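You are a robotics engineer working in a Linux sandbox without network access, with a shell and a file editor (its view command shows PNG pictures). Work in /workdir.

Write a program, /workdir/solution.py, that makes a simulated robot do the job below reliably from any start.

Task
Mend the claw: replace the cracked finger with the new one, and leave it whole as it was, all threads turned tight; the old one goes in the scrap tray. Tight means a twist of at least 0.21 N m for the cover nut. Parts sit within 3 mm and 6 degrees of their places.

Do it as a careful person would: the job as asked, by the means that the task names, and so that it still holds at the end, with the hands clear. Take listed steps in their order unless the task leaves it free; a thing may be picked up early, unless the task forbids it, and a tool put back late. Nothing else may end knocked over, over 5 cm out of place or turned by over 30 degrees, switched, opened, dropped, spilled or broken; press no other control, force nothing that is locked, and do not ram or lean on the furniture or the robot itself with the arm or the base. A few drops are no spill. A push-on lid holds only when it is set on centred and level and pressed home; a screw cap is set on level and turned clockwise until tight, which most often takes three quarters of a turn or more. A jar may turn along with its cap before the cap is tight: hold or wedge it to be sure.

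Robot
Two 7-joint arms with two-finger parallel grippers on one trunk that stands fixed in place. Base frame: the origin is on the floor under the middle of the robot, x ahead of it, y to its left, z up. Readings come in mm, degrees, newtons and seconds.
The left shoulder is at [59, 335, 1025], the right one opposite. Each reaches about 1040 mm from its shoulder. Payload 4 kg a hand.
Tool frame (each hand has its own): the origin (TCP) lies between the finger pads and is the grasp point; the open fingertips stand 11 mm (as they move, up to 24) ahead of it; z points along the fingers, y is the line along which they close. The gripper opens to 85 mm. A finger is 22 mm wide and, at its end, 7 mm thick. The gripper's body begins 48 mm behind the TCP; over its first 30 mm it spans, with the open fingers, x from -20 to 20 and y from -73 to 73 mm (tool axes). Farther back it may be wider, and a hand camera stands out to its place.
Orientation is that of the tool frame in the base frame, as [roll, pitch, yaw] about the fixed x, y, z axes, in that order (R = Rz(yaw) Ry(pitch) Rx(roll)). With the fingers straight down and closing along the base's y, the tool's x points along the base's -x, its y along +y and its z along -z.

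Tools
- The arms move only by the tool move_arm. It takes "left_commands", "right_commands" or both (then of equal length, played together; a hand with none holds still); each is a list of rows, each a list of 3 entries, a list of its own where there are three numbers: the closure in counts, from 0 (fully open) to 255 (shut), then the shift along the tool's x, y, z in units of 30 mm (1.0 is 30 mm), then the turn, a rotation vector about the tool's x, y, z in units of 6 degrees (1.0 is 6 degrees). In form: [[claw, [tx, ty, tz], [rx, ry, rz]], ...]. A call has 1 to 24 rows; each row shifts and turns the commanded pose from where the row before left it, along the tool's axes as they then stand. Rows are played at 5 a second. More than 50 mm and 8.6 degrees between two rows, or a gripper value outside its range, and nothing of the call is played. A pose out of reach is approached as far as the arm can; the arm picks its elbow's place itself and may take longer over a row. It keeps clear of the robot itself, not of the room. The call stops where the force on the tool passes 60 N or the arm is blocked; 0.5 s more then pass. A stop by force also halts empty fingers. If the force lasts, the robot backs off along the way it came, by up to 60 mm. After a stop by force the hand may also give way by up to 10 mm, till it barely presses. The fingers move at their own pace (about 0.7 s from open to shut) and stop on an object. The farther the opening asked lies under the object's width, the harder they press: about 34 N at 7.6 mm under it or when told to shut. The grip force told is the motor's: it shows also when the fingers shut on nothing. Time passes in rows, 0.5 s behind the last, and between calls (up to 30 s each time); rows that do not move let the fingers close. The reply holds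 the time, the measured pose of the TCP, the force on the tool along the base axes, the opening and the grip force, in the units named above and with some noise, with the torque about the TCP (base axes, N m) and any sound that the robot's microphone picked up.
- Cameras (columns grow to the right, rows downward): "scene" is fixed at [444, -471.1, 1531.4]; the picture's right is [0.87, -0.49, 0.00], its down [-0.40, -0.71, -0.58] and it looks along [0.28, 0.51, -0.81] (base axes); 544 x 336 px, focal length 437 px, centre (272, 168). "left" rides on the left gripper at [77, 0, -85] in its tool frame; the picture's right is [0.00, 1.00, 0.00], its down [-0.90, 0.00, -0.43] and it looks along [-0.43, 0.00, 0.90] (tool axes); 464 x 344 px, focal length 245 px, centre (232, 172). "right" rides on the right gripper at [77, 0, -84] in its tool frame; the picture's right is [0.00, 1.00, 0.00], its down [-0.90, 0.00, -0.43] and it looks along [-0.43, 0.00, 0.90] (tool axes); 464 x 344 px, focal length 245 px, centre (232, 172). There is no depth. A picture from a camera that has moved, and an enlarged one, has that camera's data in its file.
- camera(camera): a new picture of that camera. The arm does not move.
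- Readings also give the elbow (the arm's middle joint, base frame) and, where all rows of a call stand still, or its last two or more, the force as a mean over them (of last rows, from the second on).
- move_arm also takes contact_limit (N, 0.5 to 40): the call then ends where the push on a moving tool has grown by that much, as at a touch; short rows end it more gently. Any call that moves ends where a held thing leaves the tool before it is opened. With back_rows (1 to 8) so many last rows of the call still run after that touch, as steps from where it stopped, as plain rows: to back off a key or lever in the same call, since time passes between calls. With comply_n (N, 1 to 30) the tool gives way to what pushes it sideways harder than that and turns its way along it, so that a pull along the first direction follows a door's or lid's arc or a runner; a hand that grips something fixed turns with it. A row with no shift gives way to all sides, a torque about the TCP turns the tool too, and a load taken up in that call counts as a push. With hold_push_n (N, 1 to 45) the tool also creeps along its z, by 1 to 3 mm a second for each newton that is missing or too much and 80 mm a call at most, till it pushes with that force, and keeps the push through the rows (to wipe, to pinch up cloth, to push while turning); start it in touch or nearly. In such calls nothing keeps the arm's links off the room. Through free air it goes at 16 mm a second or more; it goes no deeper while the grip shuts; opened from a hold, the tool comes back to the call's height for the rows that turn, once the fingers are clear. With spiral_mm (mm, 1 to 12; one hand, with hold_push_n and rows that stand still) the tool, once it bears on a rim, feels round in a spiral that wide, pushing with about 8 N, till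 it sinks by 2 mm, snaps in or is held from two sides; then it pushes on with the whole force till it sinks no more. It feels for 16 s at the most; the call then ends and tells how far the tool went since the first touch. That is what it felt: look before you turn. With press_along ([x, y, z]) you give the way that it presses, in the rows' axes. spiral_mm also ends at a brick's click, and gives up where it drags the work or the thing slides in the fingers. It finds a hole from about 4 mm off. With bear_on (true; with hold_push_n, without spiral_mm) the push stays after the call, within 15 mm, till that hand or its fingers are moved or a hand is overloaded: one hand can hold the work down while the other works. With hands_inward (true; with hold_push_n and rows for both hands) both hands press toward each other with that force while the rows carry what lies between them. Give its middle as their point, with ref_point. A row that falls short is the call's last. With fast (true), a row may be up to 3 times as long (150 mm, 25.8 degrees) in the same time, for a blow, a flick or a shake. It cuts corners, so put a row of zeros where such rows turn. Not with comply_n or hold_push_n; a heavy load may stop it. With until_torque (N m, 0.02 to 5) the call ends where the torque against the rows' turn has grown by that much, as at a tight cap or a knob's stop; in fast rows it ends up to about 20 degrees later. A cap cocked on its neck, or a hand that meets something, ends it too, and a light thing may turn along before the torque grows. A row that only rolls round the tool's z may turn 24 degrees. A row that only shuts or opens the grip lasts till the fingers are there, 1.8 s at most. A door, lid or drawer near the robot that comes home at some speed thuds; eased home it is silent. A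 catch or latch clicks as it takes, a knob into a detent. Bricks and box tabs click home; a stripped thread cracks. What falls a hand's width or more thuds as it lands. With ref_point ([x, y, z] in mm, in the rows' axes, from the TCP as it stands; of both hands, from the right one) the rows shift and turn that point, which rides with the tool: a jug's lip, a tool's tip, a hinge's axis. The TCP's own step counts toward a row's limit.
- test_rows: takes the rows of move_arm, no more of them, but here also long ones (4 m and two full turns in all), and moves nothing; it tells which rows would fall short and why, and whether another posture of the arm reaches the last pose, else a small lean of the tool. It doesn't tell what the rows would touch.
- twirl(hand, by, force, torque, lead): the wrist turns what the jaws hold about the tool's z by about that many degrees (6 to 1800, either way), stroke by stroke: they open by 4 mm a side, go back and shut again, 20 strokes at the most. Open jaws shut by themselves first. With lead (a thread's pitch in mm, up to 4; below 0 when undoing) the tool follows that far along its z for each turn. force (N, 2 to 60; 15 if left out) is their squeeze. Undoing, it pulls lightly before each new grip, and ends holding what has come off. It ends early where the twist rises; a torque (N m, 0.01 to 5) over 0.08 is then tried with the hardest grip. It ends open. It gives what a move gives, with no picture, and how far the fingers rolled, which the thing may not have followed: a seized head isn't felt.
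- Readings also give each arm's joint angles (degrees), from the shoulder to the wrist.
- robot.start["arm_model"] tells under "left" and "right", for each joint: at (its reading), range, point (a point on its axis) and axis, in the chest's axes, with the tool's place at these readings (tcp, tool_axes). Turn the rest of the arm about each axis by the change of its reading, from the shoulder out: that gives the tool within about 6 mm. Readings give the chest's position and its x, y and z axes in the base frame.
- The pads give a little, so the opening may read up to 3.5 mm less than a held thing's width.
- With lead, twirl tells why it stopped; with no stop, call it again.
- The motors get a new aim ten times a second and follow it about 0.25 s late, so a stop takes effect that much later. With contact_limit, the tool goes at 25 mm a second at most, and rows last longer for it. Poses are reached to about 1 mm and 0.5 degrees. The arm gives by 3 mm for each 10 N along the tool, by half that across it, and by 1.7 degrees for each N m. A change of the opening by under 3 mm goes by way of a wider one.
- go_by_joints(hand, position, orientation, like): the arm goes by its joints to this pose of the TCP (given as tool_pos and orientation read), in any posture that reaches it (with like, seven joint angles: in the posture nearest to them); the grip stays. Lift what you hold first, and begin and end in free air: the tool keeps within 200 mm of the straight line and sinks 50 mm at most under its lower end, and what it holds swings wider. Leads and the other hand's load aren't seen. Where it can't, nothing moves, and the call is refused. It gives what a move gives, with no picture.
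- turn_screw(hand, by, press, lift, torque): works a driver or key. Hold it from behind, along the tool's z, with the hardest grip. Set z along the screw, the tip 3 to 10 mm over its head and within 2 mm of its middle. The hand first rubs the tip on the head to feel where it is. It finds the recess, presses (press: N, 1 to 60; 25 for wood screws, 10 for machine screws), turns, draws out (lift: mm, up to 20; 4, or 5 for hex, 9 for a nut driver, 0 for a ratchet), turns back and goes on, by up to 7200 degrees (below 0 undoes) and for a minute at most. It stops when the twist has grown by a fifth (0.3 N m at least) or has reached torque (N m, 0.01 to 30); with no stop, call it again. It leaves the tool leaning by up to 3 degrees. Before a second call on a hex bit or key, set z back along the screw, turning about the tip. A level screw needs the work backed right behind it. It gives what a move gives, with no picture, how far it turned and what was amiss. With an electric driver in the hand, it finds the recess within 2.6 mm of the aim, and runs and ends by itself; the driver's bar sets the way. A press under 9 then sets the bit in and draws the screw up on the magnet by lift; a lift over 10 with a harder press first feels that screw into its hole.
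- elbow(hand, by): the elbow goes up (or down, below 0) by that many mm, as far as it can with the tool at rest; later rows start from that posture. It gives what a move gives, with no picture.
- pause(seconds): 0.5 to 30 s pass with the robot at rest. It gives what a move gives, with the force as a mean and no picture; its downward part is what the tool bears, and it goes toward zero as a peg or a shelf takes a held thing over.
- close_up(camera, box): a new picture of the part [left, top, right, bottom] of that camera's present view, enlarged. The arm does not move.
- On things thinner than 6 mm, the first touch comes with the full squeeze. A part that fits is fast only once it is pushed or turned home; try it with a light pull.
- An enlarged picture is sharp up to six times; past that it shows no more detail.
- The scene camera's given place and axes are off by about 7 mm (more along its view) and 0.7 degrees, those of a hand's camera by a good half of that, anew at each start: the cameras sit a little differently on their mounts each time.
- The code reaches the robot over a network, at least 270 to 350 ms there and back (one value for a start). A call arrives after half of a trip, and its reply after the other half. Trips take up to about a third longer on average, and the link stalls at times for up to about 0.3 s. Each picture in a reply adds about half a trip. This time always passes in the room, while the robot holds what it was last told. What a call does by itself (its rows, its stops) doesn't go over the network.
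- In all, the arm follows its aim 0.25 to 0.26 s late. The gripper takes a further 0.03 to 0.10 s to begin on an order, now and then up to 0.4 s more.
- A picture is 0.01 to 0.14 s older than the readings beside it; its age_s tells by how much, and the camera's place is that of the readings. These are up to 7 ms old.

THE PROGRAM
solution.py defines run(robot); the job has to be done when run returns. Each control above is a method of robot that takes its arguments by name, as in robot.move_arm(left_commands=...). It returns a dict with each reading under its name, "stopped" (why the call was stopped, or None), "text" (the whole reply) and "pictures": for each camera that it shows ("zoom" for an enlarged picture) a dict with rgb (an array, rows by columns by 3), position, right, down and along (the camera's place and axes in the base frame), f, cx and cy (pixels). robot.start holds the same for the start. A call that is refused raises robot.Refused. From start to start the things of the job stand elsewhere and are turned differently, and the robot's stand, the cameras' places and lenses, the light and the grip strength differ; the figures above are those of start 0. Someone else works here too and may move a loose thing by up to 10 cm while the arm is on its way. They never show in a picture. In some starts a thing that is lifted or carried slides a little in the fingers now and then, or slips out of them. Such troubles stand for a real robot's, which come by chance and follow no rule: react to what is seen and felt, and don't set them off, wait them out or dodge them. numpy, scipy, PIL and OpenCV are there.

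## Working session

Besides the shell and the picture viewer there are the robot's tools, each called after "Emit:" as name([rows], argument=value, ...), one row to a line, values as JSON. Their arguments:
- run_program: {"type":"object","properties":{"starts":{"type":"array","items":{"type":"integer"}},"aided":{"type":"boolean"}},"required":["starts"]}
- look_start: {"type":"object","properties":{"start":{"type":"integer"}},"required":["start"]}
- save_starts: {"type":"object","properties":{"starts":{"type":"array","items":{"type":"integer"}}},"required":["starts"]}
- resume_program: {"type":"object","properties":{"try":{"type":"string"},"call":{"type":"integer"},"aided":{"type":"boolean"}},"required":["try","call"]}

Start 0 reads:
time_s: 0.0
left_tool_pos: [504.5, 201.9, 1022.7]
left_orientation: [180.0, 0.0, 180.0]
left_contact_force: [-0.8, -0.3, 0.9]
left_torque: [0.03, 0.0, -0.03]
left_gripper_width: 85.4
left_grasp_force: 0.1
left_joint angles: [-8.7, 27.0, -38.8, 82.0, 17.0, 76.9, 149.1]
left_elbow: [241.5, 362.6, 1401.4]
right_tool_pos: [419.0, -189.2, 1067.1]
right_orientation: [-180.0, 0.0, 180.0]
right_contact_force: [0.2, -0.4, 0.3]
right_torque: [-0.03, 0.02, 0.01]
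right_gripper_width: 85.2
right_grasp_force: 0.1
right_joint angles: [-14.0, 15.5, -46.0, 89.6, 11.2, 79.7, 147.0]
right_elbow: [164.7, -362.7, 1432.0]
chest position: [-0.0, -0.2, 1024.8]
chest axes: [[1.0, 0.0, 0.0], [0.0, 1.0, 0.0], [0.0, 0.0, 1.0]]
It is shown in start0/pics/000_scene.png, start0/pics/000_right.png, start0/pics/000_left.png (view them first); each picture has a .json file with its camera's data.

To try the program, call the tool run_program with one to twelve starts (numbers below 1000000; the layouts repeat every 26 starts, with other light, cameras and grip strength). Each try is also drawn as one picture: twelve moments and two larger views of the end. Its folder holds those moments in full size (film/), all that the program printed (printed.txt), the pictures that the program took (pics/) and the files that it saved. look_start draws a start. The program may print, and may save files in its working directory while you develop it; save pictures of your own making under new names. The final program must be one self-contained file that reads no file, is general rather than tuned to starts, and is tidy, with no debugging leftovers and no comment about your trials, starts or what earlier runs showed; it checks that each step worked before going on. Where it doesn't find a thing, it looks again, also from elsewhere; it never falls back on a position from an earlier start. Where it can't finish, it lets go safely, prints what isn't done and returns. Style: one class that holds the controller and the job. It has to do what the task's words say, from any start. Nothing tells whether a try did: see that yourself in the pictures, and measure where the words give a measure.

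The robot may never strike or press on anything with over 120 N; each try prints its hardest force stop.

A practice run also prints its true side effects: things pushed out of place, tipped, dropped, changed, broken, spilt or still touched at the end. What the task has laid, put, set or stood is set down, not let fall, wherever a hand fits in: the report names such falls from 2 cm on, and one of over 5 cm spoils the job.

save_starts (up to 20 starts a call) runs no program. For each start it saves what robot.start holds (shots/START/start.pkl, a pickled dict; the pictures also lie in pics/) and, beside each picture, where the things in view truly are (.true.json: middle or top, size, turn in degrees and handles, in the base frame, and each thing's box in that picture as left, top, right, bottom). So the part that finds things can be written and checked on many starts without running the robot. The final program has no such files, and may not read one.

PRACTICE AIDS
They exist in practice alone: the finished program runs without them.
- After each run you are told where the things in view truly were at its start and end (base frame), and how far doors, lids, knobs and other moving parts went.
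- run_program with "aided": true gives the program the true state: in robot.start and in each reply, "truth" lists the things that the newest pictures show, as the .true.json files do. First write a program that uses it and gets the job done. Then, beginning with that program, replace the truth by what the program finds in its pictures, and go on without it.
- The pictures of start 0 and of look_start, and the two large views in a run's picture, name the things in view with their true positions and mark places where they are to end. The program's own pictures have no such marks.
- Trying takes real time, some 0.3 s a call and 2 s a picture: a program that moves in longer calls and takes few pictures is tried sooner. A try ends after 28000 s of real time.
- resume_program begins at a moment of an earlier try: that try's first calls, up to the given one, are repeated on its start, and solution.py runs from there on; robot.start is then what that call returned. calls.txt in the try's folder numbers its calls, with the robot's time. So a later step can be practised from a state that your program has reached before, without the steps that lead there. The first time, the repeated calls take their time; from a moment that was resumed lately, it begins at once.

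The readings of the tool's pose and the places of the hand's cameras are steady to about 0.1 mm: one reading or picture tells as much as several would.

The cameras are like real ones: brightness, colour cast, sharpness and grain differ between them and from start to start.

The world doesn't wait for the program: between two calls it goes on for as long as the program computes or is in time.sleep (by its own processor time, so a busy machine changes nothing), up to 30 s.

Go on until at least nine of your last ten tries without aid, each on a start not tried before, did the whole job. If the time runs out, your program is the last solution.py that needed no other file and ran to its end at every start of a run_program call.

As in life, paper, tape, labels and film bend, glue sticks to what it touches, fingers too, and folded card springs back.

```bash
cd /workdir; ls -laR . | head -50; cat start0/pics/*.json; nproc; free -g; python3 -V
```

```text
.:
total 16
drwxr-xr-x  4 agent agent 4096 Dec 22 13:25 .
drwxr-xr-x 22 root  root  4096 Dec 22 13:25 ..
drwxr-xr-x  2 agent agent 4096 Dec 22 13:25 pics
drwxr-xr-x  3 agent agent 4096 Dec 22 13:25 start0

./pics:
total 8
drwxr-xr-x 2 agent agent 4096 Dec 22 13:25 .
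drwxr-xr-x 4 agent agent 4096 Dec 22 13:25 ..

./start0:
total 12
drwxr-xr-x 3 agent agent 4096 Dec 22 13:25 .
drwxr-xr-x 4 agent agent 4096 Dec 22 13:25 ..
drwxr-xr-x 2 agent agent 4096 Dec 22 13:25 pics

./start0/pics:
total 700
drwxr-xr-x 2 agent agent   4096 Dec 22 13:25 .
drwxr-xr-x 3 agent agent   4096 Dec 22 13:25 ..
-rw-r--r-- 1 agent agent    195 Jan  1  1970 000_left.json
-rw-r--r-- 1 agent agent 205075 Jan  1  1970 000_left.png
-rw-r--r-- 1 agent agent    193 Jan  1  1970 000_right.json
-rw-r--r-- 1 agent agent 218611 Jan  1  1970 000_right.png
-rw-r--r-- 1 agent agent    197 Jan  1  1970 000_scene.json
-rw-r--r-- 1 agent agent 263283 Jan  1  1970 000_scene.png
{"position": [426.8, 201.8, 1107.8], "right": [-0.0003, 1.0, -0.0007], "down": [0.9021, 0.0006, 0.4315], "along": [0.4315, -0.0006, -0.9021], "f": 245.0, "cx": 232.0, "cy": 172.0, "age_s": 0.035}{"position": [343.7, -189.3, 1151.3], "right": [0.0001, 1.0, -0.0002], "down": [0.9024, -0.0, 0.4309], "along": [0.4309, -0.0002, -0.9024], "f": 245.0, "cx": 232.0, "cy": 172.0, "age_s": 0.032}{"position": [444.0, -471.1, 1531.4], "right": [0.8715, -0.4903, 0.0], "down": [-0.3995, -0.7101, -0.5798], "along": [0.2843, 0.5053, -0.8148], "f": 437.1, "cx": 272.0, "cy": 168.0, "age_s": 0.083}2
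               total        used        free      shared  buff/cache   available
Mem:               3           0           3           0           0           3
Swap:              0           0           0
Python 3.13.15
```

View /workdir/start0/pics/000_scene.png

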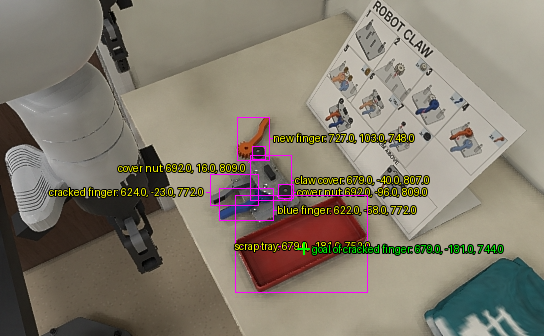

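View /workdir/start0/pics/000_right.png

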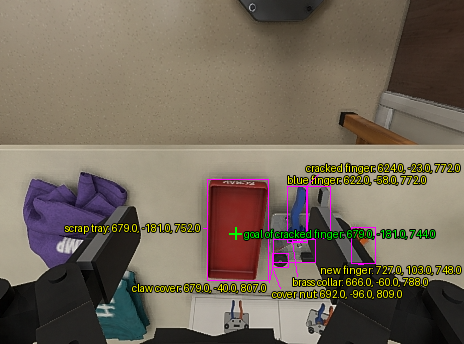

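View /workdir/start0/pics/000_left.png

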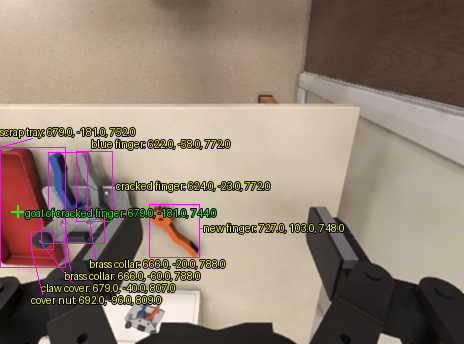

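Emit:
save_starts(starts=[0,1,2,3,4,5,6,7,8,9,10,11,12])

```text
shots/0: start.pkl, pics/000_scene.true.json, pics/000_right.true.json, pics/000_left.true.json
shots/1: start.pkl, pics/000_scene.true.json, pics/000_right.true.json, pics/000_left.true.json
shots/2: start.pkl, pics/000_scene.true.json, pics/000_right.true.json, pics/000_left.true.json
shots/3: start.pkl, pics/000_scene.true.json, pics/000_right.true.json, pics/000_left.true.json
shots/4: start.pkl, pics/000_scene.true.json, pics/000_right.true.json, pics/000_left.true.json
shots/5: start.pkl, pics/000_scene.true.json, pics/000_right.true.json, pics/000_left.true.json
shots/6: start.pkl, pics/000_scene.true.json, pics/000_right.true.json, pics/000_left.true.json
shots/7: start.pkl, pics/000_scene.true.json, pics/000_right.true.json, pics/000_left.true.json
shots/8: start.pkl, pics/000_scene.true.json, pics/000_right.true.json, pics/000_left.true.json
shots/9: start.pkl, pics/000_scene.true.json, pics/000_right.true.json, pics/000_left.true.json
shots/10: start.pkl, pics/000_scene.true.json, pics/000_right.true.json, pics/000_left.true.json
shots/11: start.pkl, pics/000_scene.true.json, pics/000_right.true.json, pics/000_left.true.json
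shots/12: start.pkl, pics/000_scene.true.json, pics/000_right.true.json, pics/000_left.true.json
```

```bash
cd /workdir; ls -R shots/0; cat shots/0/pics/*.true.json; python3 -c "
import pickle
d=pickle.load(open('shots/0/start.pkl','rb'))
for k,v in d.items():
    if k!='pictures': print(k,repr(v))
print({k:list(v) for k,v in d['pictures'].items()})
"; pip list 2>/dev/null
```

```text
shots/0:
pics
start.pkl

shots/0/pics:
000_left.json
000_left.png
000_left.true.json
000_right.json
000_right.png
000_right.true.json
000_scene.json
000_scene.png
000_scene.true.json
{"time_s": 0.0, "things": [{"name": "blue finger", "centre": [622.0, -58.0, 772.0], "size": [39.0, 125.0, 16.0], "yaw": -90.0, "tilt": 0, "foot_top_z": [764.0, 780.0], "box": [48, 152, 87, 215]}, {"name": "new finger", "centre": [727.0, 103.0, 748.0], "size": [39.0, 128.0, 16.0], "yaw": 123.0, "tilt": 0, "foot_top_z": [740.0, 756.0], "box": [149, 204, 199, 257]}, {"name": "brass collar", "centre": [666.0, -20.0, 788.0], "size": [18.0, 18.0, 16.0], "yaw": -90.0, "tilt": 0, "foot_top_z": [780.0, 796.0], "box": [89, 210, 102, 219]}, {"name": "brass collar", "centre": [666.0, -60.0, 788.0], "size": [18.0, 18.0, 16.0], "yaw": -90.0, "tilt": 0, "foot_top_z": [780.0, 796.0], "box": [64, 210, 77, 215]}, {"name": "claw cover", "centre": [679.0, -40.0, 807.0], "size": [136.0, 50.0, 21.0], "yaw": -90.0, "tilt": 0, "foot_top_z": [796.0, 817.0], "box": [41, 215, 104, 243]}, {"name": "cover nut", "centre": [692.0, 16.0, 809.0], "size": [28.0, 28.0, 16.0], "yaw": -90.0, "tilt": 0, "foot_top_z": [801.0, 817.0]}, {"name": "cover nut", "centre": [692.0, -96.0, 809.0], "size": [28.0, 28.0, 16.0], "yaw": -90.0, "tilt": 0, "foot_top_z": [801.0, 817.0], "box": [31, 231, 53, 249]}, {"name": "cracked finger", "centre": [624.0, -23.0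, 772.0], "size": [39.0, 128.0, 16.0], "yaw": -90.0, "tilt": 0, "foot_top_z": [764.0, 780.0], "box": [76, 151, 112, 221]}, {"name": "scrap", "top": [679.0, -181.0, 744.0], "size": [104.0, 234.0], "yaw": -93.0}, {"name": "scrap tray", "centre": [679.0, -181.0, 752.0], "size": [110.0, 240.0, 25.0], "yaw": -93.0, "tilt": 0, "foot_top_z": [740.0, 765.0], "box": [0, 147, 65, 267]}]}{"time_s": 0.0, "things": [{"name": "blue finger", "centre": [622.0, -58.0, 772.0], "size": [39.0, 125.0, 16.0], "yaw": -90.0, "tilt": 0, "foot_top_z": [764.0, 780.0], "box": [287, 186, 307, 242]}, {"name": "new finger", "centre": [727.0, 103.0, 748.0], "size": [39.0, 128.0, 16.0], "yaw": 123.0, "tilt": 0, "foot_top_z": [740.0, 756.0], "box": [351, 227, 375, 263]}, {"name": "brass collar", "centre": [666.0, -20.0, 788.0], "size": [18.0, 18.0, 16.0], "yaw": -90.0, "tilt": 0, "foot_top_z": [780.0, 796.0]}, {"name": "brass collar", "centre": [666.0, -60.0, 788.0], "size": [18.0, 18.0, 16.0], "yaw": -90.0, "tilt": 0, "foot_top_z": [780.0, 796.0], "box": [292, 234, 302, 241]}, {"name": "claw cover", "centre": [679.0, -40.0, 807.0], "size": [136.0, 50.0, 21.0], "yaw": -90.0, "tilt": 0, "foot_top_z": [796.0, 817.0], "box": [273, 239, 315, 262]}, {"name": "cover nut", "centre": [692.0, 16.0, 809.0], "size": [28.0, 28.0, 16.0], "yaw": -90.0, "tilt": 0, "foot_top_z": [801.0, 817.0]}, {"name": "cover nut", "centre": [692.0, -96.0, 809.0], "size": [28.0, 28.0, 16.0], "yaw": -90.0, "tilt": 0, "foot_top_z": [801.0, 817.0], "box": [272, 253, 288, 267]}, {"name": "cracked finger", "centre": [624.0, -23.0, 772.0], "size": [39.0, 128.0, 16.0], "yaw": -90.0, "tilt": 0, "foot_top_z": [764.0, 780.0], "box": [306, 186, 330, 238]}, {"name": "scrap", "top": [679.0, -181.0, 744.0], "size": [104.0, 234.0], "yaw": -93.0}, {"name":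 "scrap tray", "centre": [679.0, -181.0, 752.0], "size": [110.0, 240.0, 25.0], "yaw": -93.0, "tilt": 0, "foot_top_z": [740.0, 765.0], "box": [207, 179, 268, 280]}]}{"time_s": 0.0, "things": [{"name": "blue finger", "centre": [622.0, -58.0, 772.0], "size": [39.0, 125.0, 16.0], "yaw": -90.0, "tilt": 0, "foot_top_z": [764.0, 780.0], "box": [219, 188, 273, 220]}, {"name": "new finger", "centre": [727.0, 103.0, 748.0], "size": [39.0, 128.0, 16.0], "yaw": 123.0, "tilt": 0, "foot_top_z": [740.0, 756.0], "box": [237, 117, 269, 160]}, {"name": "brass collar", "centre": [666.0, -20.0, 788.0], "size": [18.0, 18.0, 16.0], "yaw": -90.0, "tilt": 0, "foot_top_z": [780.0, 796.0]}, {"name": "brass collar", "centre": [666.0, -60.0, 788.0], "size": [18.0, 18.0, 16.0], "yaw": -90.0, "tilt": 0, "foot_top_z": [780.0, 796.0]}, {"name": "claw cover", "centre": [679.0, -40.0, 807.0], "size": [136.0, 50.0, 21.0], "yaw": -90.0, "tilt": 0, "foot_top_z": [796.0, 817.0], "box": [250, 155, 291, 200]}, {"name": "cover nut", "centre": [692.0, 16.0, 809.0], "size": [28.0, 28.0, 16.0], "yaw": -90.0, "tilt": 0, "foot_top_z": [801.0, 817.0], "box": [252, 146, 265, 159]}, {"name": "cover nut", "centre": [692.0, -96.0, 809.0], "size": [28.0, 28.0, 16.0], "yaw": -90.0, "tilt": 0, "foot_top_z": [801.0, 817.0], "box": [278, 184, 293, 198]}, {"name": "cracked finger", "centre": [624.0, -23.0, 772.0], "size": [39.0, 128.0, 16.0], "yaw": -90.0, "tilt": 0, "foot_top_z": [764.0, 780.0], "box": [210, 174, 258, 205]}, {"name": "scrap", "top": [679.0, -181.0, 744.0], "size": [104.0, 234.0], "yaw": -93.0}, {"name": "scrap tray", "centre": [679.0, -181.0, 752.0], "size": [110.0, 240.0, 25.0], "yaw": -93.0, "tilt": 0, "foot_top_z": [740.0, 765.0], "box": [235, 195, 367, 292]}]}stopped None
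text 'time_s: 0.0\nleft_tool_pos: [504.5, 201.9, 1022.7]\nleft_orientation: [180.0, 0.0, 180.0]\nleft_contact_force: [-0.8, -0.3, 0.9]\nleft_torque: [0.03, 0.0, -0.03]\nleft_gripper_width: 85.4\nleft_grasp_force: 0.1\nleft_joint angles: [-8.7, 27.0, -38.8, 82.0, 17.0, 76.9, 149.1]\nleft_elbow: [241.5, 362.6, 1401.4]\nright_tool_pos: [419.0, -189.2, 1067.1]\nright_orientation: [-180.0, 0.0, 180.0]\nright_contact_force: [0.2, -0.4, 0.3]\nright_torque: [-0.03, 0.02, 0.01]\nright_gripper_width: 85.2\nright_grasp_force: 0.1\nright_joint angles: [-14.0, 15.5, -46.0, 89.6, 11.2, 79.7, 147.0]\nright_elbow: [164.7, -362.7, 1432.0]\nchest position: [-0.0, -0.2, 1024.8]\nchest axes: [[1.0, 0.0, 0.0], [0.0, 1.0, 0.0], [0.0, 0.0, 1.0]]'
time_s 0.0
left_tool_pos [504.5, 201.9, 1022.7]
left_orientation [180.0, 0.0, 180.0]
left_contact_force [-0.8, -0.3, 0.9]
left_torque [0.03, 0.0, -0.03]
left_gripper_width 85.4
left_grasp_force 0.1
left_joint angles [-8.7, 27.0, -38.8, 82.0, 17.0, 76.9, 149.1]
left_elbow [241.5, 362.6, 1401.4]
right_tool_pos [419.0, -189.2, 1067.1]
right_orientation [-180.0, 0.0, 180.0]
right_contact_force [0.2, -0.4, 0.3]
right_torque [-0.03, 0.02, 0.01]
right_gripper_width 85.2
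right_grasp_force 0.1
right_joint angles [-14.0, 15.5, -46.0, 89.6, 11.2, 79.7, 147.0]
right_elbow [164.7, -362.7, 1432.0]
chest position [-0.0, -0.2, 1024.8]
chest axes [[1.0, 0.0, 0.0], [0.0, 1.0, 0.0], [0.0, 0.0, 1.0]]
arm_model {'left': {'at': [-8.67, 26.96, -38.76, 82.02, 16.95, 76.88, 149.12], 'range': [[-175.0, 175.0], [-126.0, 126.0], [-175.0, 175.0], [2.0, 145.0], [-175.0, 175.0], [-117.0, 117.0], [-175.0, 175.0]], 'point': [[60.0, 330.0, -128.4], [59.2, 335.3, 0.0], [152.5, 356.0, 187.5], [244.0, 364.9, 376.8], [415.5, 255.3, 331.5], [504.0, 202.2, 307.5], [504.1, 202.1, 140.1]], 'axis': [[0.0, 0.0, -1.0], [-0.1508, 0.9886, 0.0], [0.4482, 0.0684, 0.8913], [0.4341, 0.855, -0.2839], [0.8361, -0.4997, -0.2263], [0.513, 0.8584, 0.0002], [0.0007, -0.0002, -1.0]], 'slides': [False, False, False, False, False, False, False], 'tcp': [504.2, 202.0, -2.0], 'tool_axes': [[-1.0, -0.0002, -0.0007], [-0.0002, 1.0, -0.0002], [0.0007, -0.0002, -1.0]]}, 'right': {'at': [-14.03, 15.47, -46.0, 89.62, 11.24, 79.68, 147.05], 'range': [[-175.0, 175.0], [-126.0, 126.0], [-175.0, 175.0], [2.0, 145.0], [-175.0, 175.0], [-117.0, 117.0], [-175.0, 175.0]], 'point': [[60.0, -330.0, -128.4], [58.7, -335.2, 0.0], [111.6, -355.0, 202.8], [162.8, -363.2, 406.7], [331.7, -246.3, 370.7], [419.0, -189.5, 351.8], [419.0, -189.3, 184.3]], 'axis': [[0.0, 0.0, 1.0], [0.2425, 0.9702, 0.0], [-0.2587, 0.0647, -0.9638], [-0.5042, 0.842, 0.1918], [-0.8256, -0.5351, 0.1788], [-0.5439, 0.8392, 0.0], [-0.0003, -0.0002, 1.0]], 'slides': [False, False, False, False, False, False, False], 'tcp': [419.0, -189.3, 42.3], 'tool_axes': [[-1.0, 0.0, -0.0003], [0.0, 1.0, 0.0002], [0.0003, 0.0002, -1.0]]}}
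{'scene': ['position', 'right', 'down', 'along', 'f', 'cx', 'cy', 'age_s', 'rgb'], 'right': ['position', 'right', 'down', 'along', 'f', 'cx', 'cy', 'age_s', 'rgb'], 'left': ['position', 'right', 'down', 'along', 'f', 'cx', 'cy', 'age_s', 'rgb']}
```

Emit:
save_starts(starts=[13,14,15,16,17,18,19,20,21,22,23,24,25])

```text
shots/13: start.pkl, pics/000_scene.true.json, pics/000_right.true.json, pics/000_left.true.json
shots/14: start.pkl, pics/000_scene.true.json, pics/000_right.true.json, pics/000_left.true.json
shots/15: start.pkl, pics/000_scene.true.json, pics/000_right.true.json, pics/000_left.true.json
shots/16: start.pkl, pics/000_scene.true.json, pics/000_right.true.json, pics/000_left.true.json
shots/17: start.pkl, pics/000_scene.true.json, pics/000_right.true.json, pics/000_left.true.json
shots/18: start.pkl, pics/000_scene.true.json, pics/000_right.true.json, pics/000_left.true.json
shots/19: start.pkl, pics/000_scene.true.json, pics/000_right.true.json, pics/000_left.true.json
shots/20: start.pkl, pics/000_scene.true.json, pics/000_right.true.json, pics/000_left.true.json
shots/21: start.pkl, pics/000_scene.true.json, pics/000_right.true.json, pics/000_left.true.json
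shots/22: start.pkl, pics/000_scene.true.json, pics/000_right.true.json, pics/000_left.true.json
shots/23: start.pkl, pics/000_scene.true.json, pics/000_right.true.json, pics/000_left.true.json
shots/24: start.pkl, pics/000_scene.true.json, pics/000_right.true.json, pics/000_left.true.json
shots/25: start.pkl, pics/000_scene.true.json, pics/000_right.true.json, pics/000_left.true.json
```

```bash
cd /workdir; mkdir -p tmp; cat > tmp/mont.py <<'E'
import sys, numpy as np, json, pickle
from PIL import Image
for grp,(a,b) in enumerate([(0,12),(12,24)]):
    W=Image.new('RGB',(544*3,336*4))
    for i,s in enumerate(range(a,b)):
        W.paste(Image.open(f'shots/{s}/pics/000_scene.png'),(544*(i%3),336*(i//3)))
    W.save(f'tmp/m{grp}.png')
for s in range(26):
    th={}
    for c in ['scene','left','right']:
        for t in json.load(open(f'shots/{s}/pics/000_{c}.true.json'))['things']:
            th[(t['name'],tuple(t.get('centre',t.get('top'))))]=t
    d=pickle.load(open(f'shots/{s}/start.pkl','rb'))
    print(s,d['left_tool_pos'],d['right_tool_pos'],d['chest position'],d['pictures']['scene']['position'],d['pictures']['scene']['f'],d['pictures']['left']['f'])
    for k,t in th.items():
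        if k[0] in('scrap',):continue
        print('    ',k[0],k[1],t['size'],t['yaw'],t['foot_top_z'])
E
python3 tmp/mont.py
```

```text
0 [504.5, 201.9, 1022.7] [419.0, -189.2, 1067.1] [-0.0, -0.2, 1024.8] [ 444.  -471.1 1531.4] 437.1 245.0
     blue finger (622.0, -58.0, 772.0) [39.0, 125.0, 16.0] -90.0 [764.0, 780.0]
     new finger (727.0, 103.0, 748.0) [39.0, 128.0, 16.0] 123.0 [740.0, 756.0]
     brass collar (666.0, -20.0, 788.0) [18.0, 18.0, 16.0] -90.0 [780.0, 796.0]
     brass collar (666.0, -60.0, 788.0) [18.0, 18.0, 16.0] -90.0 [780.0, 796.0]
     claw cover (679.0, -40.0, 807.0) [136.0, 50.0, 21.0] -90.0 [796.0, 817.0]
     cover nut (692.0, 16.0, 809.0) [28.0, 28.0, 16.0] -90.0 [801.0, 817.0]
     cover nut (692.0, -96.0, 809.0) [28.0, 28.0, 16.0] -90.0 [801.0, 817.0]
     cracked finger (624.0, -23.0, 772.0) [39.0, 128.0, 16.0] -90.0 [764.0, 780.0]
     scrap tray (679.0, -181.0, 752.0) [110.0, 240.0, 25.0] -93.0 [740.0, 765.0]
1 [485.3, 538.7, 1043.6] [498.8, -335.3, 1043.5] [-0.0, 0.0, 1024.9] [ 763.5 -459.3 1613.5] 364.8 245.0
     blue finger (587.0, 364.0, 772.0) [39.0, 125.0, 16.0] -45.0 [764.0, 780.0]
     new finger (465.0, 427.0, 748.0) [39.0, 128.0, 16.0] -53.0 [740.0, 756.0]
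     claw cover (614.0, 416.0, 807.0) [136.0, 50.0, 21.0] -45.0 [796.0, 817.0]
     cover nut (584.0, 465.0, 809.0) [28.0, 28.0, 16.0] -45.0 [801.0, 817.0]
     cover nut (663.0, 386.0, 809.0) [28.0, 28.0, 16.0] -45.0 [801.0, 817.0]
     cracked finger (563.0, 390.0, 772.0) [39.0, 128.0, 16.0] -45.0 [764.0, 780.0]
     leaflet (674.0, 608.0, 873.0) [420.0, 193.0, 265.0] -42.0 [740.0, 1005.0]
2 [472.7, 267.6, 1037.6] [442.7, -124.0, 1090.0] [-0.1, 0.2, 1024.7] [ 392.2 -592.9 1396.3] 405.8 245.0
     blue finger (622.0, 42.0, 772.0) [39.0, 125.0, 16.0] -90.0 [764.0, 780.0]
     new finger (576.0, -19.0, 748.0) [39.0, 128.0, 16.0] 20.0 [740.0, 756.0]
     brass collar (666.0, 40.0, 788.0) [18.0, 18.0, 16.0] -90.0 [780.0, 796.0]
     claw cover (679.0, 60.0, 807.0) [136.0, 50.0, 21.0] -90.0 [796.0, 817.0]
     cover nut (692.0, 116.0, 809.0) [28.0, 28.0, 16.0] -90.0 [801.0, 817.0]
     cover nut (692.0, 4.0, 809.0) [28.0, 28.0, 16.0] -90.0 [801.0, 817.0]
     cracked finger (624.0, 77.0, 772.0) [39.0, 128.0, 16.0] -90.0 [764.0, 780.0]Traceback (most recent call last):
  File "/workdir/tmp/mont.py", line 17, in <module>
    print('    ',k[0],k[1],t['size'],t['yaw'],t['foot_top_z'])
                           ~^^^^^^^^
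KeyError: 'size'
```

```bash
cd /workdir; cat > tmp/mont.py <<'E'
import sys, numpy as np, json, pickle
from PIL import Image
for grp,(a,b) in enumerate([(0,12),(12,24)]):
    W=Image.new('RGB',(544*3,336*4))
    for i,s in enumerate(range(a,b)):
        W.paste(Image.open(f'shots/{s}/pics/000_scene.png'),(544*(i%3),336*(i//3)))
    W.save(f'tmp/m{grp}.png')
names={}
for s in range(26):
    th={}
    for c in ['scene','left','right']:
        for t in json.load(open(f'shots/{s}/pics/000_{c}.true.json'))['things']:
            th[(t['name'],tuple(t.get('centre',t.get('top',()))))]=t
    d=pickle.load(open(f'shots/{s}/start.pkl','rb'))
    print(s,d['left_tool_pos'],d['right_tool_pos'],d['pictures']['scene']['position'],d['pictures']['scene']['f'])
    o=''
    for k,t in sorted(th.items()):
        names[k[0]]=t
        if k[0] in('claw cover','new finger','scrap tray','cracked finger','leaflet'):
            o+=f" {k[0][:7]} {[int(x) for x in k[1]]} {t.get('yaw')};"
    print('   ',o)
for n in names.values(): print(n)
E
python3 tmp/mont.py
```

```text
0 [504.5, 201.9, 1022.7] [419.0, -189.2, 1067.1] [ 444.  -471.1 1531.4] 437.1
     claw co [679, -40, 807] -90.0; cracked [624, -23, 772] -90.0; new fin [727, 103, 748] 123.0; scrap t [679, -181, 752] -93.0;
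1 [485.3, 538.7, 1043.6] [498.8, -335.3, 1043.5] [ 763.5 -459.3 1613.5] 364.8
     claw co [614, 416, 807] -45.0; cracked [563, 390, 772] -45.0; leaflet [674, 608, 873] -42.0; new fin [465, 427, 748] -53.0;
2 [472.7, 267.6, 1037.6] [442.7, -124.0, 1090.0] [ 392.2 -592.9 1396.3] 405.8
     claw co [679, 60, 807] -90.0; cracked [624, 77, 772] -90.0; new fin [576, -19, 748] 20.0; scrap t [698, -160, 752] -90.0;
3 [424.1, 177.8, 1101.8] [504.5, -201.8, 1026.1] [ 519.1 -581.5 1558.6] 420.6
     claw co [679, -40, 807] -90.0; cracked [624, -23, 772] -90.0; new fin [646, 91, 748] -47.0; scrap t [698, -260, 752] -90.0;
4 [415.5, 469.7, 1082.3] [374.2, 39.7, 1094.0] [ 452.8 -310.6 1416.2] 461.6
     claw co [579, 452, 807] -45.0; cracked [528, 425, 772] -45.0; new fin [495, 669, 748] 154.0; scrap t [697, 378, 752] 136.0;
5 [421.7, 463.8, 1087.2] [498.8, -335.5, 983.3] [ 794.2 -416.6 1627.4] 461.6
     claw co [579, 381, 807] -45.0; cracked [528, 355, 772] -45.0; leaflet [689, 625, 873] -44.0; new fin [351, 629, 748] 28.0;
6 [444.4, 118.0, 1069.6] [474.7, -264.8, 1078.9] [ 441.8  346.9 1549.4] 461.6
     claw co [679, -40, 807] -90.0; cracked [624, -23, 772] -90.0; new fin [734, 123, 748] -154.0; scrap t [698, -260, 752] -90.0;
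7 [422.0, 182.5, 1064.4] [487.4, -240.9, 1050.1] [ 253.4 -758.7 1061.1] 439.0
     claw co [679, -40, 807] -90.0; cracked [624, -23, 772] -90.0; new fin [677, 114, 748] 26.0; scrap t [698, -260, 752] -90.0;
8 [484.2, 246.7, 1053.7] [480.5, -254.3, 1080.7] [ 469.3 -541.2 1507.4] 403.0
     claw co [679, 10, 807] -90.0; cracked [624, 27, 772] -90.0; new fin [821, -21, 748] 37.0; scrap t [698, -210, 752] -90.0;
9 [430.0, 162.8, 1107.6] [420.2, -186.8, 1102.0] [ 394.2 -621.9 1380.5] 387.4
     claw co [679, 10, 807] -90.0; cracked [624, 27, 772] -90.0; new fin [634, 337, 748] 1.0;
10 [319.9, 495.1, 1081.0] [375.9, 13.2, 1099.0] [ 656.6 -152.1 1606.2] 453.6
     claw co [614, 487, 807] -45.0; cracked [563, 461, 772] -45.0; new fin [435, 620, 748] 91.0;
11 [540.9, -50.2, 1086.3] [375.2, -523.0, 1100.8] [-258.4 -675.4 1428.9] 456.0
     claw co [416, -544, 807] -135.0; cracked [390, -493, 772] -135.0; leaflet [571, -801, 873] -141.0; new fin [681, -358, 748] 145.0; scrap t [274, -713, 752] -135.0;
12 [500.5, 211.5, 1039.2] [499.6, -214.4, 1026.6] [ 409.  -634.3 1338.3] 406.1
     claw co [679, 60, 807] -90.0; cracked [624, 77, 772] -90.0; new fin [721, 206, 748] 58.0; scrap t [698, -160, 752] -90.0;
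13 [491.5, 232.0, 1066.8] [486.4, -242.9, 1042.2] [ 517.1 -605.4 1483.4] 380.9
     claw co [679, -40, 807] -90.0; cracked [624, -23, 772] -90.0; new fin [676, 172, 748] 51.0; scrap t [698, -260, 752] -90.0;
14 [349.5, 524.3, 1014.0] [376.2, 14.4, 1054.6] [ 487.3 -324.7 1460.4] 461.6
     claw co [614, 487, 807] -45.0; cracked [563, 461, 772] -45.0; new fin [543, 655, 748] -110.0;
15 [489.1, 237.1, 1049.8] [475.3, -263.5, 1022.5] [ 568.4 -570.6 1523.5] 347.2
     claw co [679, -40, 807] -90.0; cracked [624, -23, 772] -90.0; new fin [669, 278, 748] 99.0; scrap t [698, -260, 752] -90.0;
16 [434.7, 451.8, 1085.4] [499.2, -335.6, 983.4] [ 695.  -595.2 1529.8] 356.9
     claw co [650, 452, 807] -45.0; cracked [599, 425, 772] -45.0; new fin [465, 505, 748] -91.0;
17 [457.2, 507.5, 1086.7] [375.0, 28.5, 1018.3] [ 571.6 -268.9 1534.7] 461.6
     claw co [579, 452, 807] -45.0; cracked [528, 425, 772] -45.0; new fin [414, 509, 748] 125.0;
18 [428.8, 646.4, 1013.6] [375.4, 24.1, 1074.6] [ 943.    24.5 1631.7] 430.0
     claw co [614, 487, 807] -45.0; cracked [563, 461, 772] -45.0; new fin [467, 511, 748] -60.0;
19 [428.0, 584.7, 1023.1] [499.0, -335.5, 1023.1] [ 805.9 -946.3 1568.4] 461.6
     claw co [579, 381, 807] -45.0; cracked [528, 355, 772] -45.0; leaflet [789, 642, 873] -53.0; new fin [485, 505, 748] 175.0;
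20 [501.8, 207.9, 1023.0] [495.2, -223.9, 1011.2] [ 486.9 -587.2 1522. ] 406.4
     claw co [679, -40, 807] -90.0; cracked [624, -23, 772] -90.0; new fin [650, 134, 748] -174.0; scrap t [698, -260, 752] -90.0;
21 [426.4, 171.9, 1103.3] [473.4, -267.0, 1055.1] [ 398.3 -627.3 1379. ] 405.9
     claw co [679, -40, 807] -90.0; cracked [624, -23, 772] -90.0; new fin [714, 173, 748] 12.0; scrap t [672, -175, 752] -101.0;
22 [453.7, -74.3, 1097.5] [386.3, -594.1, 1111.4] [-189.7 -716.7 1453.6] 461.6
     claw co [452, -579, 807] -135.0; cracked [425, -528, 772] -135.0; new fin [614, -467, 748] -20.0; scrap t [386, -692, 752] 44.0;
23 [486.7, 573.8, 1041.3] [499.2, -335.3, 1041.4] [ 626.9 -402.  1725.1] 461.6
     claw co [614, 416, 807] -45.0; cracked [563, 390, 772] -45.0; leaflet [798, 663, 873] -55.0; new fin [567, 589, 748] 19.0;
24 [491.8, 231.0, 1019.5] [477.6, -259.7, 1075.5] [ 276.9 -768.1 1079.3] 432.0
     claw co [679, -40, 807] -90.0; cracked [624, -23, 772] -90.0; new fin [827, 242, 748] -133.0; scrap t [698, -260, 752] -90.0;
25 [405.3, 217.1, 1105.4] [450.0, -94.5, 1103.0] [ 488.2 -593.9 1331. ] 372.9
     claw co [679, 60, 807] -90.0; cracked [624, 77, 772] -90.0; new fin [625, 356, 748] -15.0; scrap t [698, -160, 752] -90.0;
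{'name': 'blue finger', 'centre': [622.0, 42.0, 772.0], 'size': [39.0, 125.0, 16.0], 'yaw': -90.0, 'tilt': 0, 'foot_top_z': [764.0, 780.0], 'box': [285, 167, 306, 222]}
{'name': 'brass collar', 'centre': [666.0, 80.0, 788.0], 'size': [18.0, 18.0, 16.0], 'yaw': -90.0, 'tilt': 0, 'foot_top_z': [780.0, 796.0]}
{'name': 'claw cover', 'centre': [679.0, 60.0, 807.0], 'size': [136.0, 50.0, 21.0], 'yaw': -90.0, 'tilt': 0, 'foot_top_z': [796.0, 817.0], 'box': [272, 218, 312, 241]}
{'name': 'cover nut', 'centre': [692.0, 116.0, 809.0], 'size': [28.0, 28.0, 16.0], 'yaw': -90.0, 'tilt': 0, 'foot_top_z': [801.0, 817.0]}
{'name': 'cracked finger', 'centre': [624.0, 77.0, 772.0], 'size': [39.0, 128.0, 16.0], 'yaw': -90.0, 'tilt': 0, 'foot_top_z': [764.0, 780.0], 'box': [304, 167, 327, 218]}
{'name': 'new finger', 'centre': [625.0, 356.0, 748.0], 'size': [39.0, 128.0, 16.0], 'yaw': -15.0, 'tilt': 0, 'foot_top_z': [740.0, 756.0], 'box': [418, 181, 464, 208]}
{'name': 'scrap', 'top': [698.0, -160.0, 744.0], 'size': [104.0, 234.0], 'yaw': -90.0}
{'name': 'scrap tray', 'centre': [698.0, -160.0, 752.0], 'size': [110.0, 240.0, 25.0], 'yaw': -90.0, 'tilt': 0, 'foot_top_z': [740.0, 765.0], 'box': [165, 170, 224, 268]}
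{'name': 'leaflet', 'centre': [798.0, 663.0, 873.0], 'size': [420.0, 193.0, 265.0], 'yaw': -55.0, 'tilt': 0, 'foot_top_z': [740.0, 1005.0]}
{'name': 'door lever', 'centre': [389.0, 622.0, 1021.0], 'handles': [[358.0, 544.0, 1022.0]], 'moves': 'turns', 'axis': [0.0, -1.0, 0.0], 'pivot': [428.0, 602.0, 1020.0], 'now': -0.0, 'shut_open': [0.0, 40.0]}
{'name': 'purple t-shirt', 'centre': [662.0, -504.0, 764.0], 'corners': [[692.0, -611.0, 753.0], [764.0, -440.0, 742.0], [579.0, -389.0, 753.0], [555.0, -564.0, 744.0]], 'top_z': 810.0, 'own_corners': [[594.0, -515.0, 741.0], [619.0, -512.0, 742.0], [695.0, -549.0, 741.0], [587.0, -395.0, 741.0]], 'lies_open': 0.2, 'neck': [708.0, -454.0, 742.0], 'box': [55, 141, 166, 246]}
{'name': 'pinion', 'centre': [701.0, -20.0, 772.0], 'size': [34.0, 34.0, 16.0], 'yaw': -75.0, 'tilt': 0, 'foot_top_z': [764.0, 780.0]}
{'name': 'door', 'centre': [440.0, 228.0, 999.0], 'handles': [[576.0, -21.0, 978.0]], 'moves': 'turns', 'axis': [0.0, 0.0, -1.0], 'pivot': [146.0, 488.0, 1000.0], 'now': 0.0, 'shut_open': [0.0, 100.0], 'box': [355, 36, 464, 251]}
```

View /workdir/tmp/m0.png

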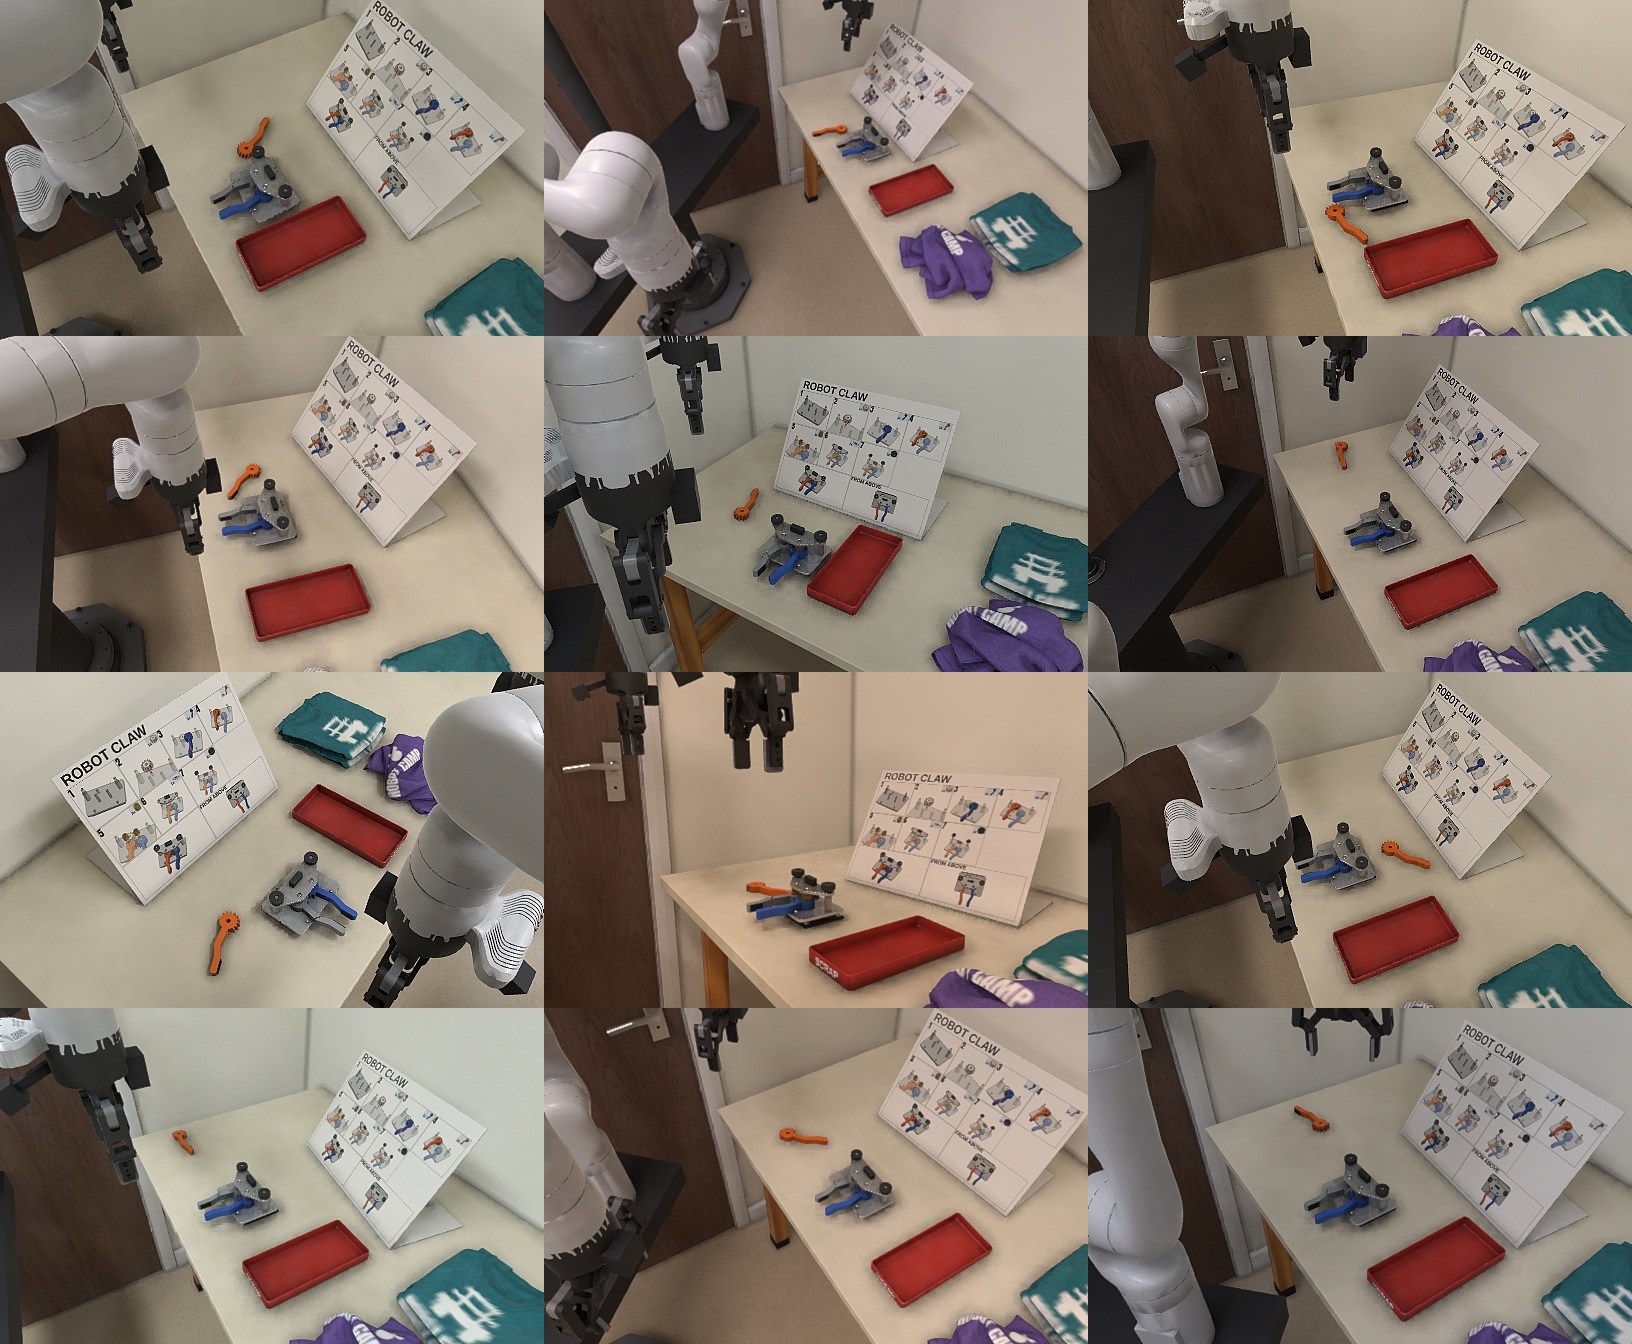

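```bash
cd /workdir; cat > tmp/base.py <<'E'
import numpy as np, pickle, time
from scipy.spatial.transform import Rotation as Rot
from PIL import Image

def down(yaw):
    """tool x points along base direction yaw (deg)"""
    c,s=np.cos(np.radians(yaw)),np.sin(np.radians(yaw))
    return np.array([[c,s,0],[s,-c,0],[0,0,-1.]]).T

class B:
    def __init__(s,robot):
        s.r=robot; s.last=robot.start; s.claw={'left':0,'right':0}
        s.cmd={h:s.pose(h) for h in s.claw}
        s.n=0
    def pose(s,h):
        return np.array(s.last[h+'_tool_pos'],float),Rot.from_euler('xyz',s.last[h+'_orientation'],degrees=True).as_matrix()
    def call(s,name,**k):
        r=getattr(s.r,name)(**k)
        if 'left_tool_pos' in r: s.last=r
        return r
    def rows(s,h,p,R,claw,step=45,ang=8):
        p0,R0=s.cmd[h]
        d=np.array(p,float)-p0; rv=Rot.from_matrix(R0.T@R).as_rotvec(degrees=True)
        n=int(max(1,np.ceil(np.linalg.norm(d)/step),np.ceil(np.linalg.norm(rv)/ang)))
        out=[];Rc=R0
        for i in range(n):
            out.append([int(claw),list(map(float,Rc.T@d/n/30)),list(map(float,rv/n/6))]); Rc=Rc@Rot.from_rotvec(rv/n,degrees=True).as_matrix()
        return out
    def go(s,h,p,R=None,claw=None,step=45,ang=8,**k):
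        if R is None:R=s.cmd[h][1]
        if claw is not None:s.claw[h]=claw
        rows=s.rows(h,p,R,s.claw[h],step,ang)
        for i in range(0,len(rows),24):
            r=s.call('move_arm',**{h+'_commands':rows[i:i+24]},**k)
            if r['stopped']:
                print('STOP',r['stopped']); s.cmd[h]=s.pose(h); return r
        s.cmd[h]=(np.array(p,float),R)
        return r
    def show(s,h,tag=''):
        l=s.last
        print(tag,'t',l['time_s'],l[h+'_tool_pos'],l[h+'_orientation'],'F',l[h+'_contact_force'],'T',l[h+'_torque'],'w',l[h+'_gripper_width'],'g',l[h+'_grasp_force'],'stop',l['stopped'],flush=True)
    def snap(s,cam,name,box=None):
        r=s.call('camera',camera=cam) if box is None else s.call('close_up',camera=cam,box=[int(b) for b in box])
        p=r['pictures'][cam if box is None else 'zoom']
        Image.fromarray(p['rgb']).save(name+'.png')
        pickle.dump({'pic':p,'truth':r.get('truth'),'last':{k:v for k,v in s.last.items() if k!='pictures'}},open(name+'.pkl','wb'))
        return r,p
def proj(p,X):
    d=np.array(X,float)-p['position']
    z=d@np.array(p['along'])
    return np.array([p['cx']+p['f']*(d@np.array(p['right']))/z,p['cy']+p['f']*(d@np.array(p['down']))/z])
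E
cat tmp/base.py > solution.py; cat >> solution.py <<'E'
def run(robot):
    b=B(robot)
    for t in robot.start['truth']: print(t)
    r,p=b.snap('scene','leaf',[300,0,540,240]); print(r['text'], p['rgb'].shape, {k:v for k,v in p.items() if k!='rgb'}, list(r))
    b.snap('scene','claw',[200,135,310,230])
    r=b.go('right',[600,-40,950],down(180)); print(r['text'],list(r),list(r['pictures']))
    r,p=b.snap('right','a')
    u=proj(p,[660,-40,780]); b.snap('right','az',[u[0]-90,u[1]-80,u[0]+90,u[1]+80])
    r=b.go('right',[640,-40,880],down(180)); b.show('right')
    r,p=b.snap('right','b')
    u=proj(p,[650,-40,780]); b.snap('right','bz',[u[0]-120,u[1]-100,u[0]+120,u[1]+80])
    R=down(180)@Rot.from_euler('y',-30,degrees=True).as_matrix()
    r=b.go('right',[680,-100,980],R); b.show('right')
    r,p=b.snap('right','c')
    for t in r['truth']: print(t)
    for i,bx in enumerate([[60,60,240,195],[220,60,400,195],[60,180,240,315],[220,180,400,315]]):
        b.snap('right',f'c{i}',bx)
E
```

```text
(no output)
```

Emit:
run_program(starts=[0], aided=true)

```text
start 0: the program ran to its end; ended at 11 s after 14 calls; force stops 0; side effects: none; picture: runs/003_start0/film.png
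truly, at the start (base frame, mm): blue finger middle [622.0, -58.0, 772.0], turned -90.0 degrees; new finger middle [727.0, 103.0, 748.0], turned 123.0 degrees; brass collar middle [666.0, -20.0, 788.0], turned -90.0 degrees; brass collar middle [666.0, -60.0, 788.0], turned -90.0 degrees; claw cover middle [679.0, -40.0, 807.0], turned -90.0 degrees; cover nut middle [692.0, 16.0, 809.0], turned -90.0 degrees; cover nut middle [692.0, -96.0, 809.0], turned -90.0 degrees; cracked finger middle [624.0, -23.0, 772.0], turned -90.0 degrees; scrap top [679.0, -181.0, 744.0], turned -93.0 degrees; scrap tray middle [679.0, -181.0, 752.0], turned -93.0 degrees
truly, at the end (base frame, mm): blue finger middle [622.0, -58.0, 772.0], turned -90.0 degrees; new finger middle [727.0, 103.0, 748.0], turned 123.0 degrees; brass collar middle [666.0, -20.0, 788.0], turned -90.0 degrees; brass collar middle [666.0, -60.0, 788.0], turned -90.0 degrees; claw cover middle [679.0, -40.0, 807.0], turned -90.0 degrees; cover nut middle [692.0, 16.0, 809.0], turned -90.0 degrees; cover nut middle [692.0, -96.0, 809.0], turned -90.0 degrees; cracked finger middle [624.0, -23.0, 772.0], turned -90.0 degrees; scrap top [679.0, -181.0, 744.0], turned -93.0 degrees; scrap tray middle [679.0, -181.0, 752.0], turned -93.0 degrees; leaflet middle [977.0, -79.0, 873.0], turned -93.0 degrees; door lever middle [389.0, 522.0, 1021.0], turned to -0.0 degrees (shut 0.0, open 40.0)
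truly, parts that move: door lever turns from 0 (shut) to 40 (open) degrees: -0 at the start, -0 to -0 on the way, -0 at the end
]
right_gripper_width: 85.2
right_grasp_force: 0.1
right_joint angles: [14.4, 51.2, -36.7, 52.3, 27.9, 83.9, 137.2]
right_elbow: [378.6, -255.3, 1292.5]
right joints allow a turn about the tool's z of: [350.0, -40.0]
chest position: [-0.1, -0.2, 1024.8]
chest axes: [[1.0, 0.0001, 0.0001], [-0.0001, 1.0, 0.0], [-0.0001, 0.0, 1.0]] ['stopped', 'text', 'time_s', 'left_tool_pos', 'left_orientation', 'left_contact_force', 'left_torque', 'left_gripper_width', 'left_grasp_force', 'left_joint angles', 'left_elbow', 'right_tool_pos', 'right_orientation', 'right_contact_force', 'right_torque', 'right_gripper_width', 'right_grasp_force', 'right_joint angles', 'right_elbow', "right joints allow a turn about the tool's z of", 'chest position', 'chest axes', 'truth', 'pictures'] []
 t 5.6 [640.5, -39.9, 880.7] [180.0, -0.1, 180.0] F [0.0, -0.5, 0.3] T [-0.01, -0.02, -0.03] w 85.2 g 0.0 stop None
 t 8.3 [679.8, -99.9, 981.1] [179.9, 29.9, 180.0] F [-0.3, 1.7, 0.1] T [-0.07, 0.0, -0.02] w 85.2 g 0.0 stop None
{'name': 'blue finger', 'centre': [622.0, -58.0, 772.0], 'size': [39.0, 125.0, 16.0], 'yaw': -90.0, 'tilt': 0, 'foot_top_z': [764.0, 780.0]}
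{'name': 'new finger', 'centre': [727.0, 103.0, 748.0], 'size': [39.0, 128.0, 16.0], 'yaw': 123.0, 'tilt': 0, 'foot_top_z': [740.0, 756.0]}
{'name': 'brass collar', 'centre': [666.0, -20.0, 788.0], 'size': [18.0, 18.0, 16.0], 'yaw': -90.0, 'tilt': 0, 'foot_top_z': [780.0, 796.0]}
{'name': 'brass collar', 'centre': [666.0, -60.0, 788.0], 'size': [18.0, 18.0, 16.0], 'yaw': -90.0, 'tilt': 0, 'foot_top_z': [780.0, 796.0]}
{'name': 'claw cover', 'centre': [679.0, -40.0, 807.0], 'size': [136.0, 50.0, 21.0], 'yaw': -90.0, 'tilt': 0, 'foot_top_z': [796.0, 817.0]}
{'name': 'cover nut', 'centre': [692.0, 16.0, 809.0], 'size': [28.0, 28.0, 16.0], 'yaw': -90.0, 'tilt': 0, 'foot_top_z': [801.0, 817.0]}
{'name': 'cover nut', 'centre': [692.0, -96.0, 809.0], 'size': [28.0, 28.0, 16.0], 'yaw': -90.0, 'tilt': 0, 'foot_top_z': [801.0, 817.0]}
{'name': 'cracked finger', 'centre': [624.0, -23.0, 772.0], 'size': [39.0, 128.0, 16.0], 'yaw': -90.0, 'tilt': 0, 'foot_top_z': [764.0, 780.0]}
{'name': 'scrap', 'top': [679.0, -181.0, 744.0], 'size': [104.0, 234.0], 'yaw': -93.0}
{'name': 'scrap tray', 'centre': [679.0, -181.0, 752.0], 'size': [110.0, 240.0, 25.0], 'yaw': -93.0, 'tilt': 0, 'foot_top_z': [740.0, 765.0]}
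{'name': 'leaflet', 'centre': [977.0, -79.0, 873.0], 'size': [420.0, 193.0, 265.0], 'yaw': -93.0, 'tilt': 0, 'foot_top_z': [740.0, 1005.0]}
```

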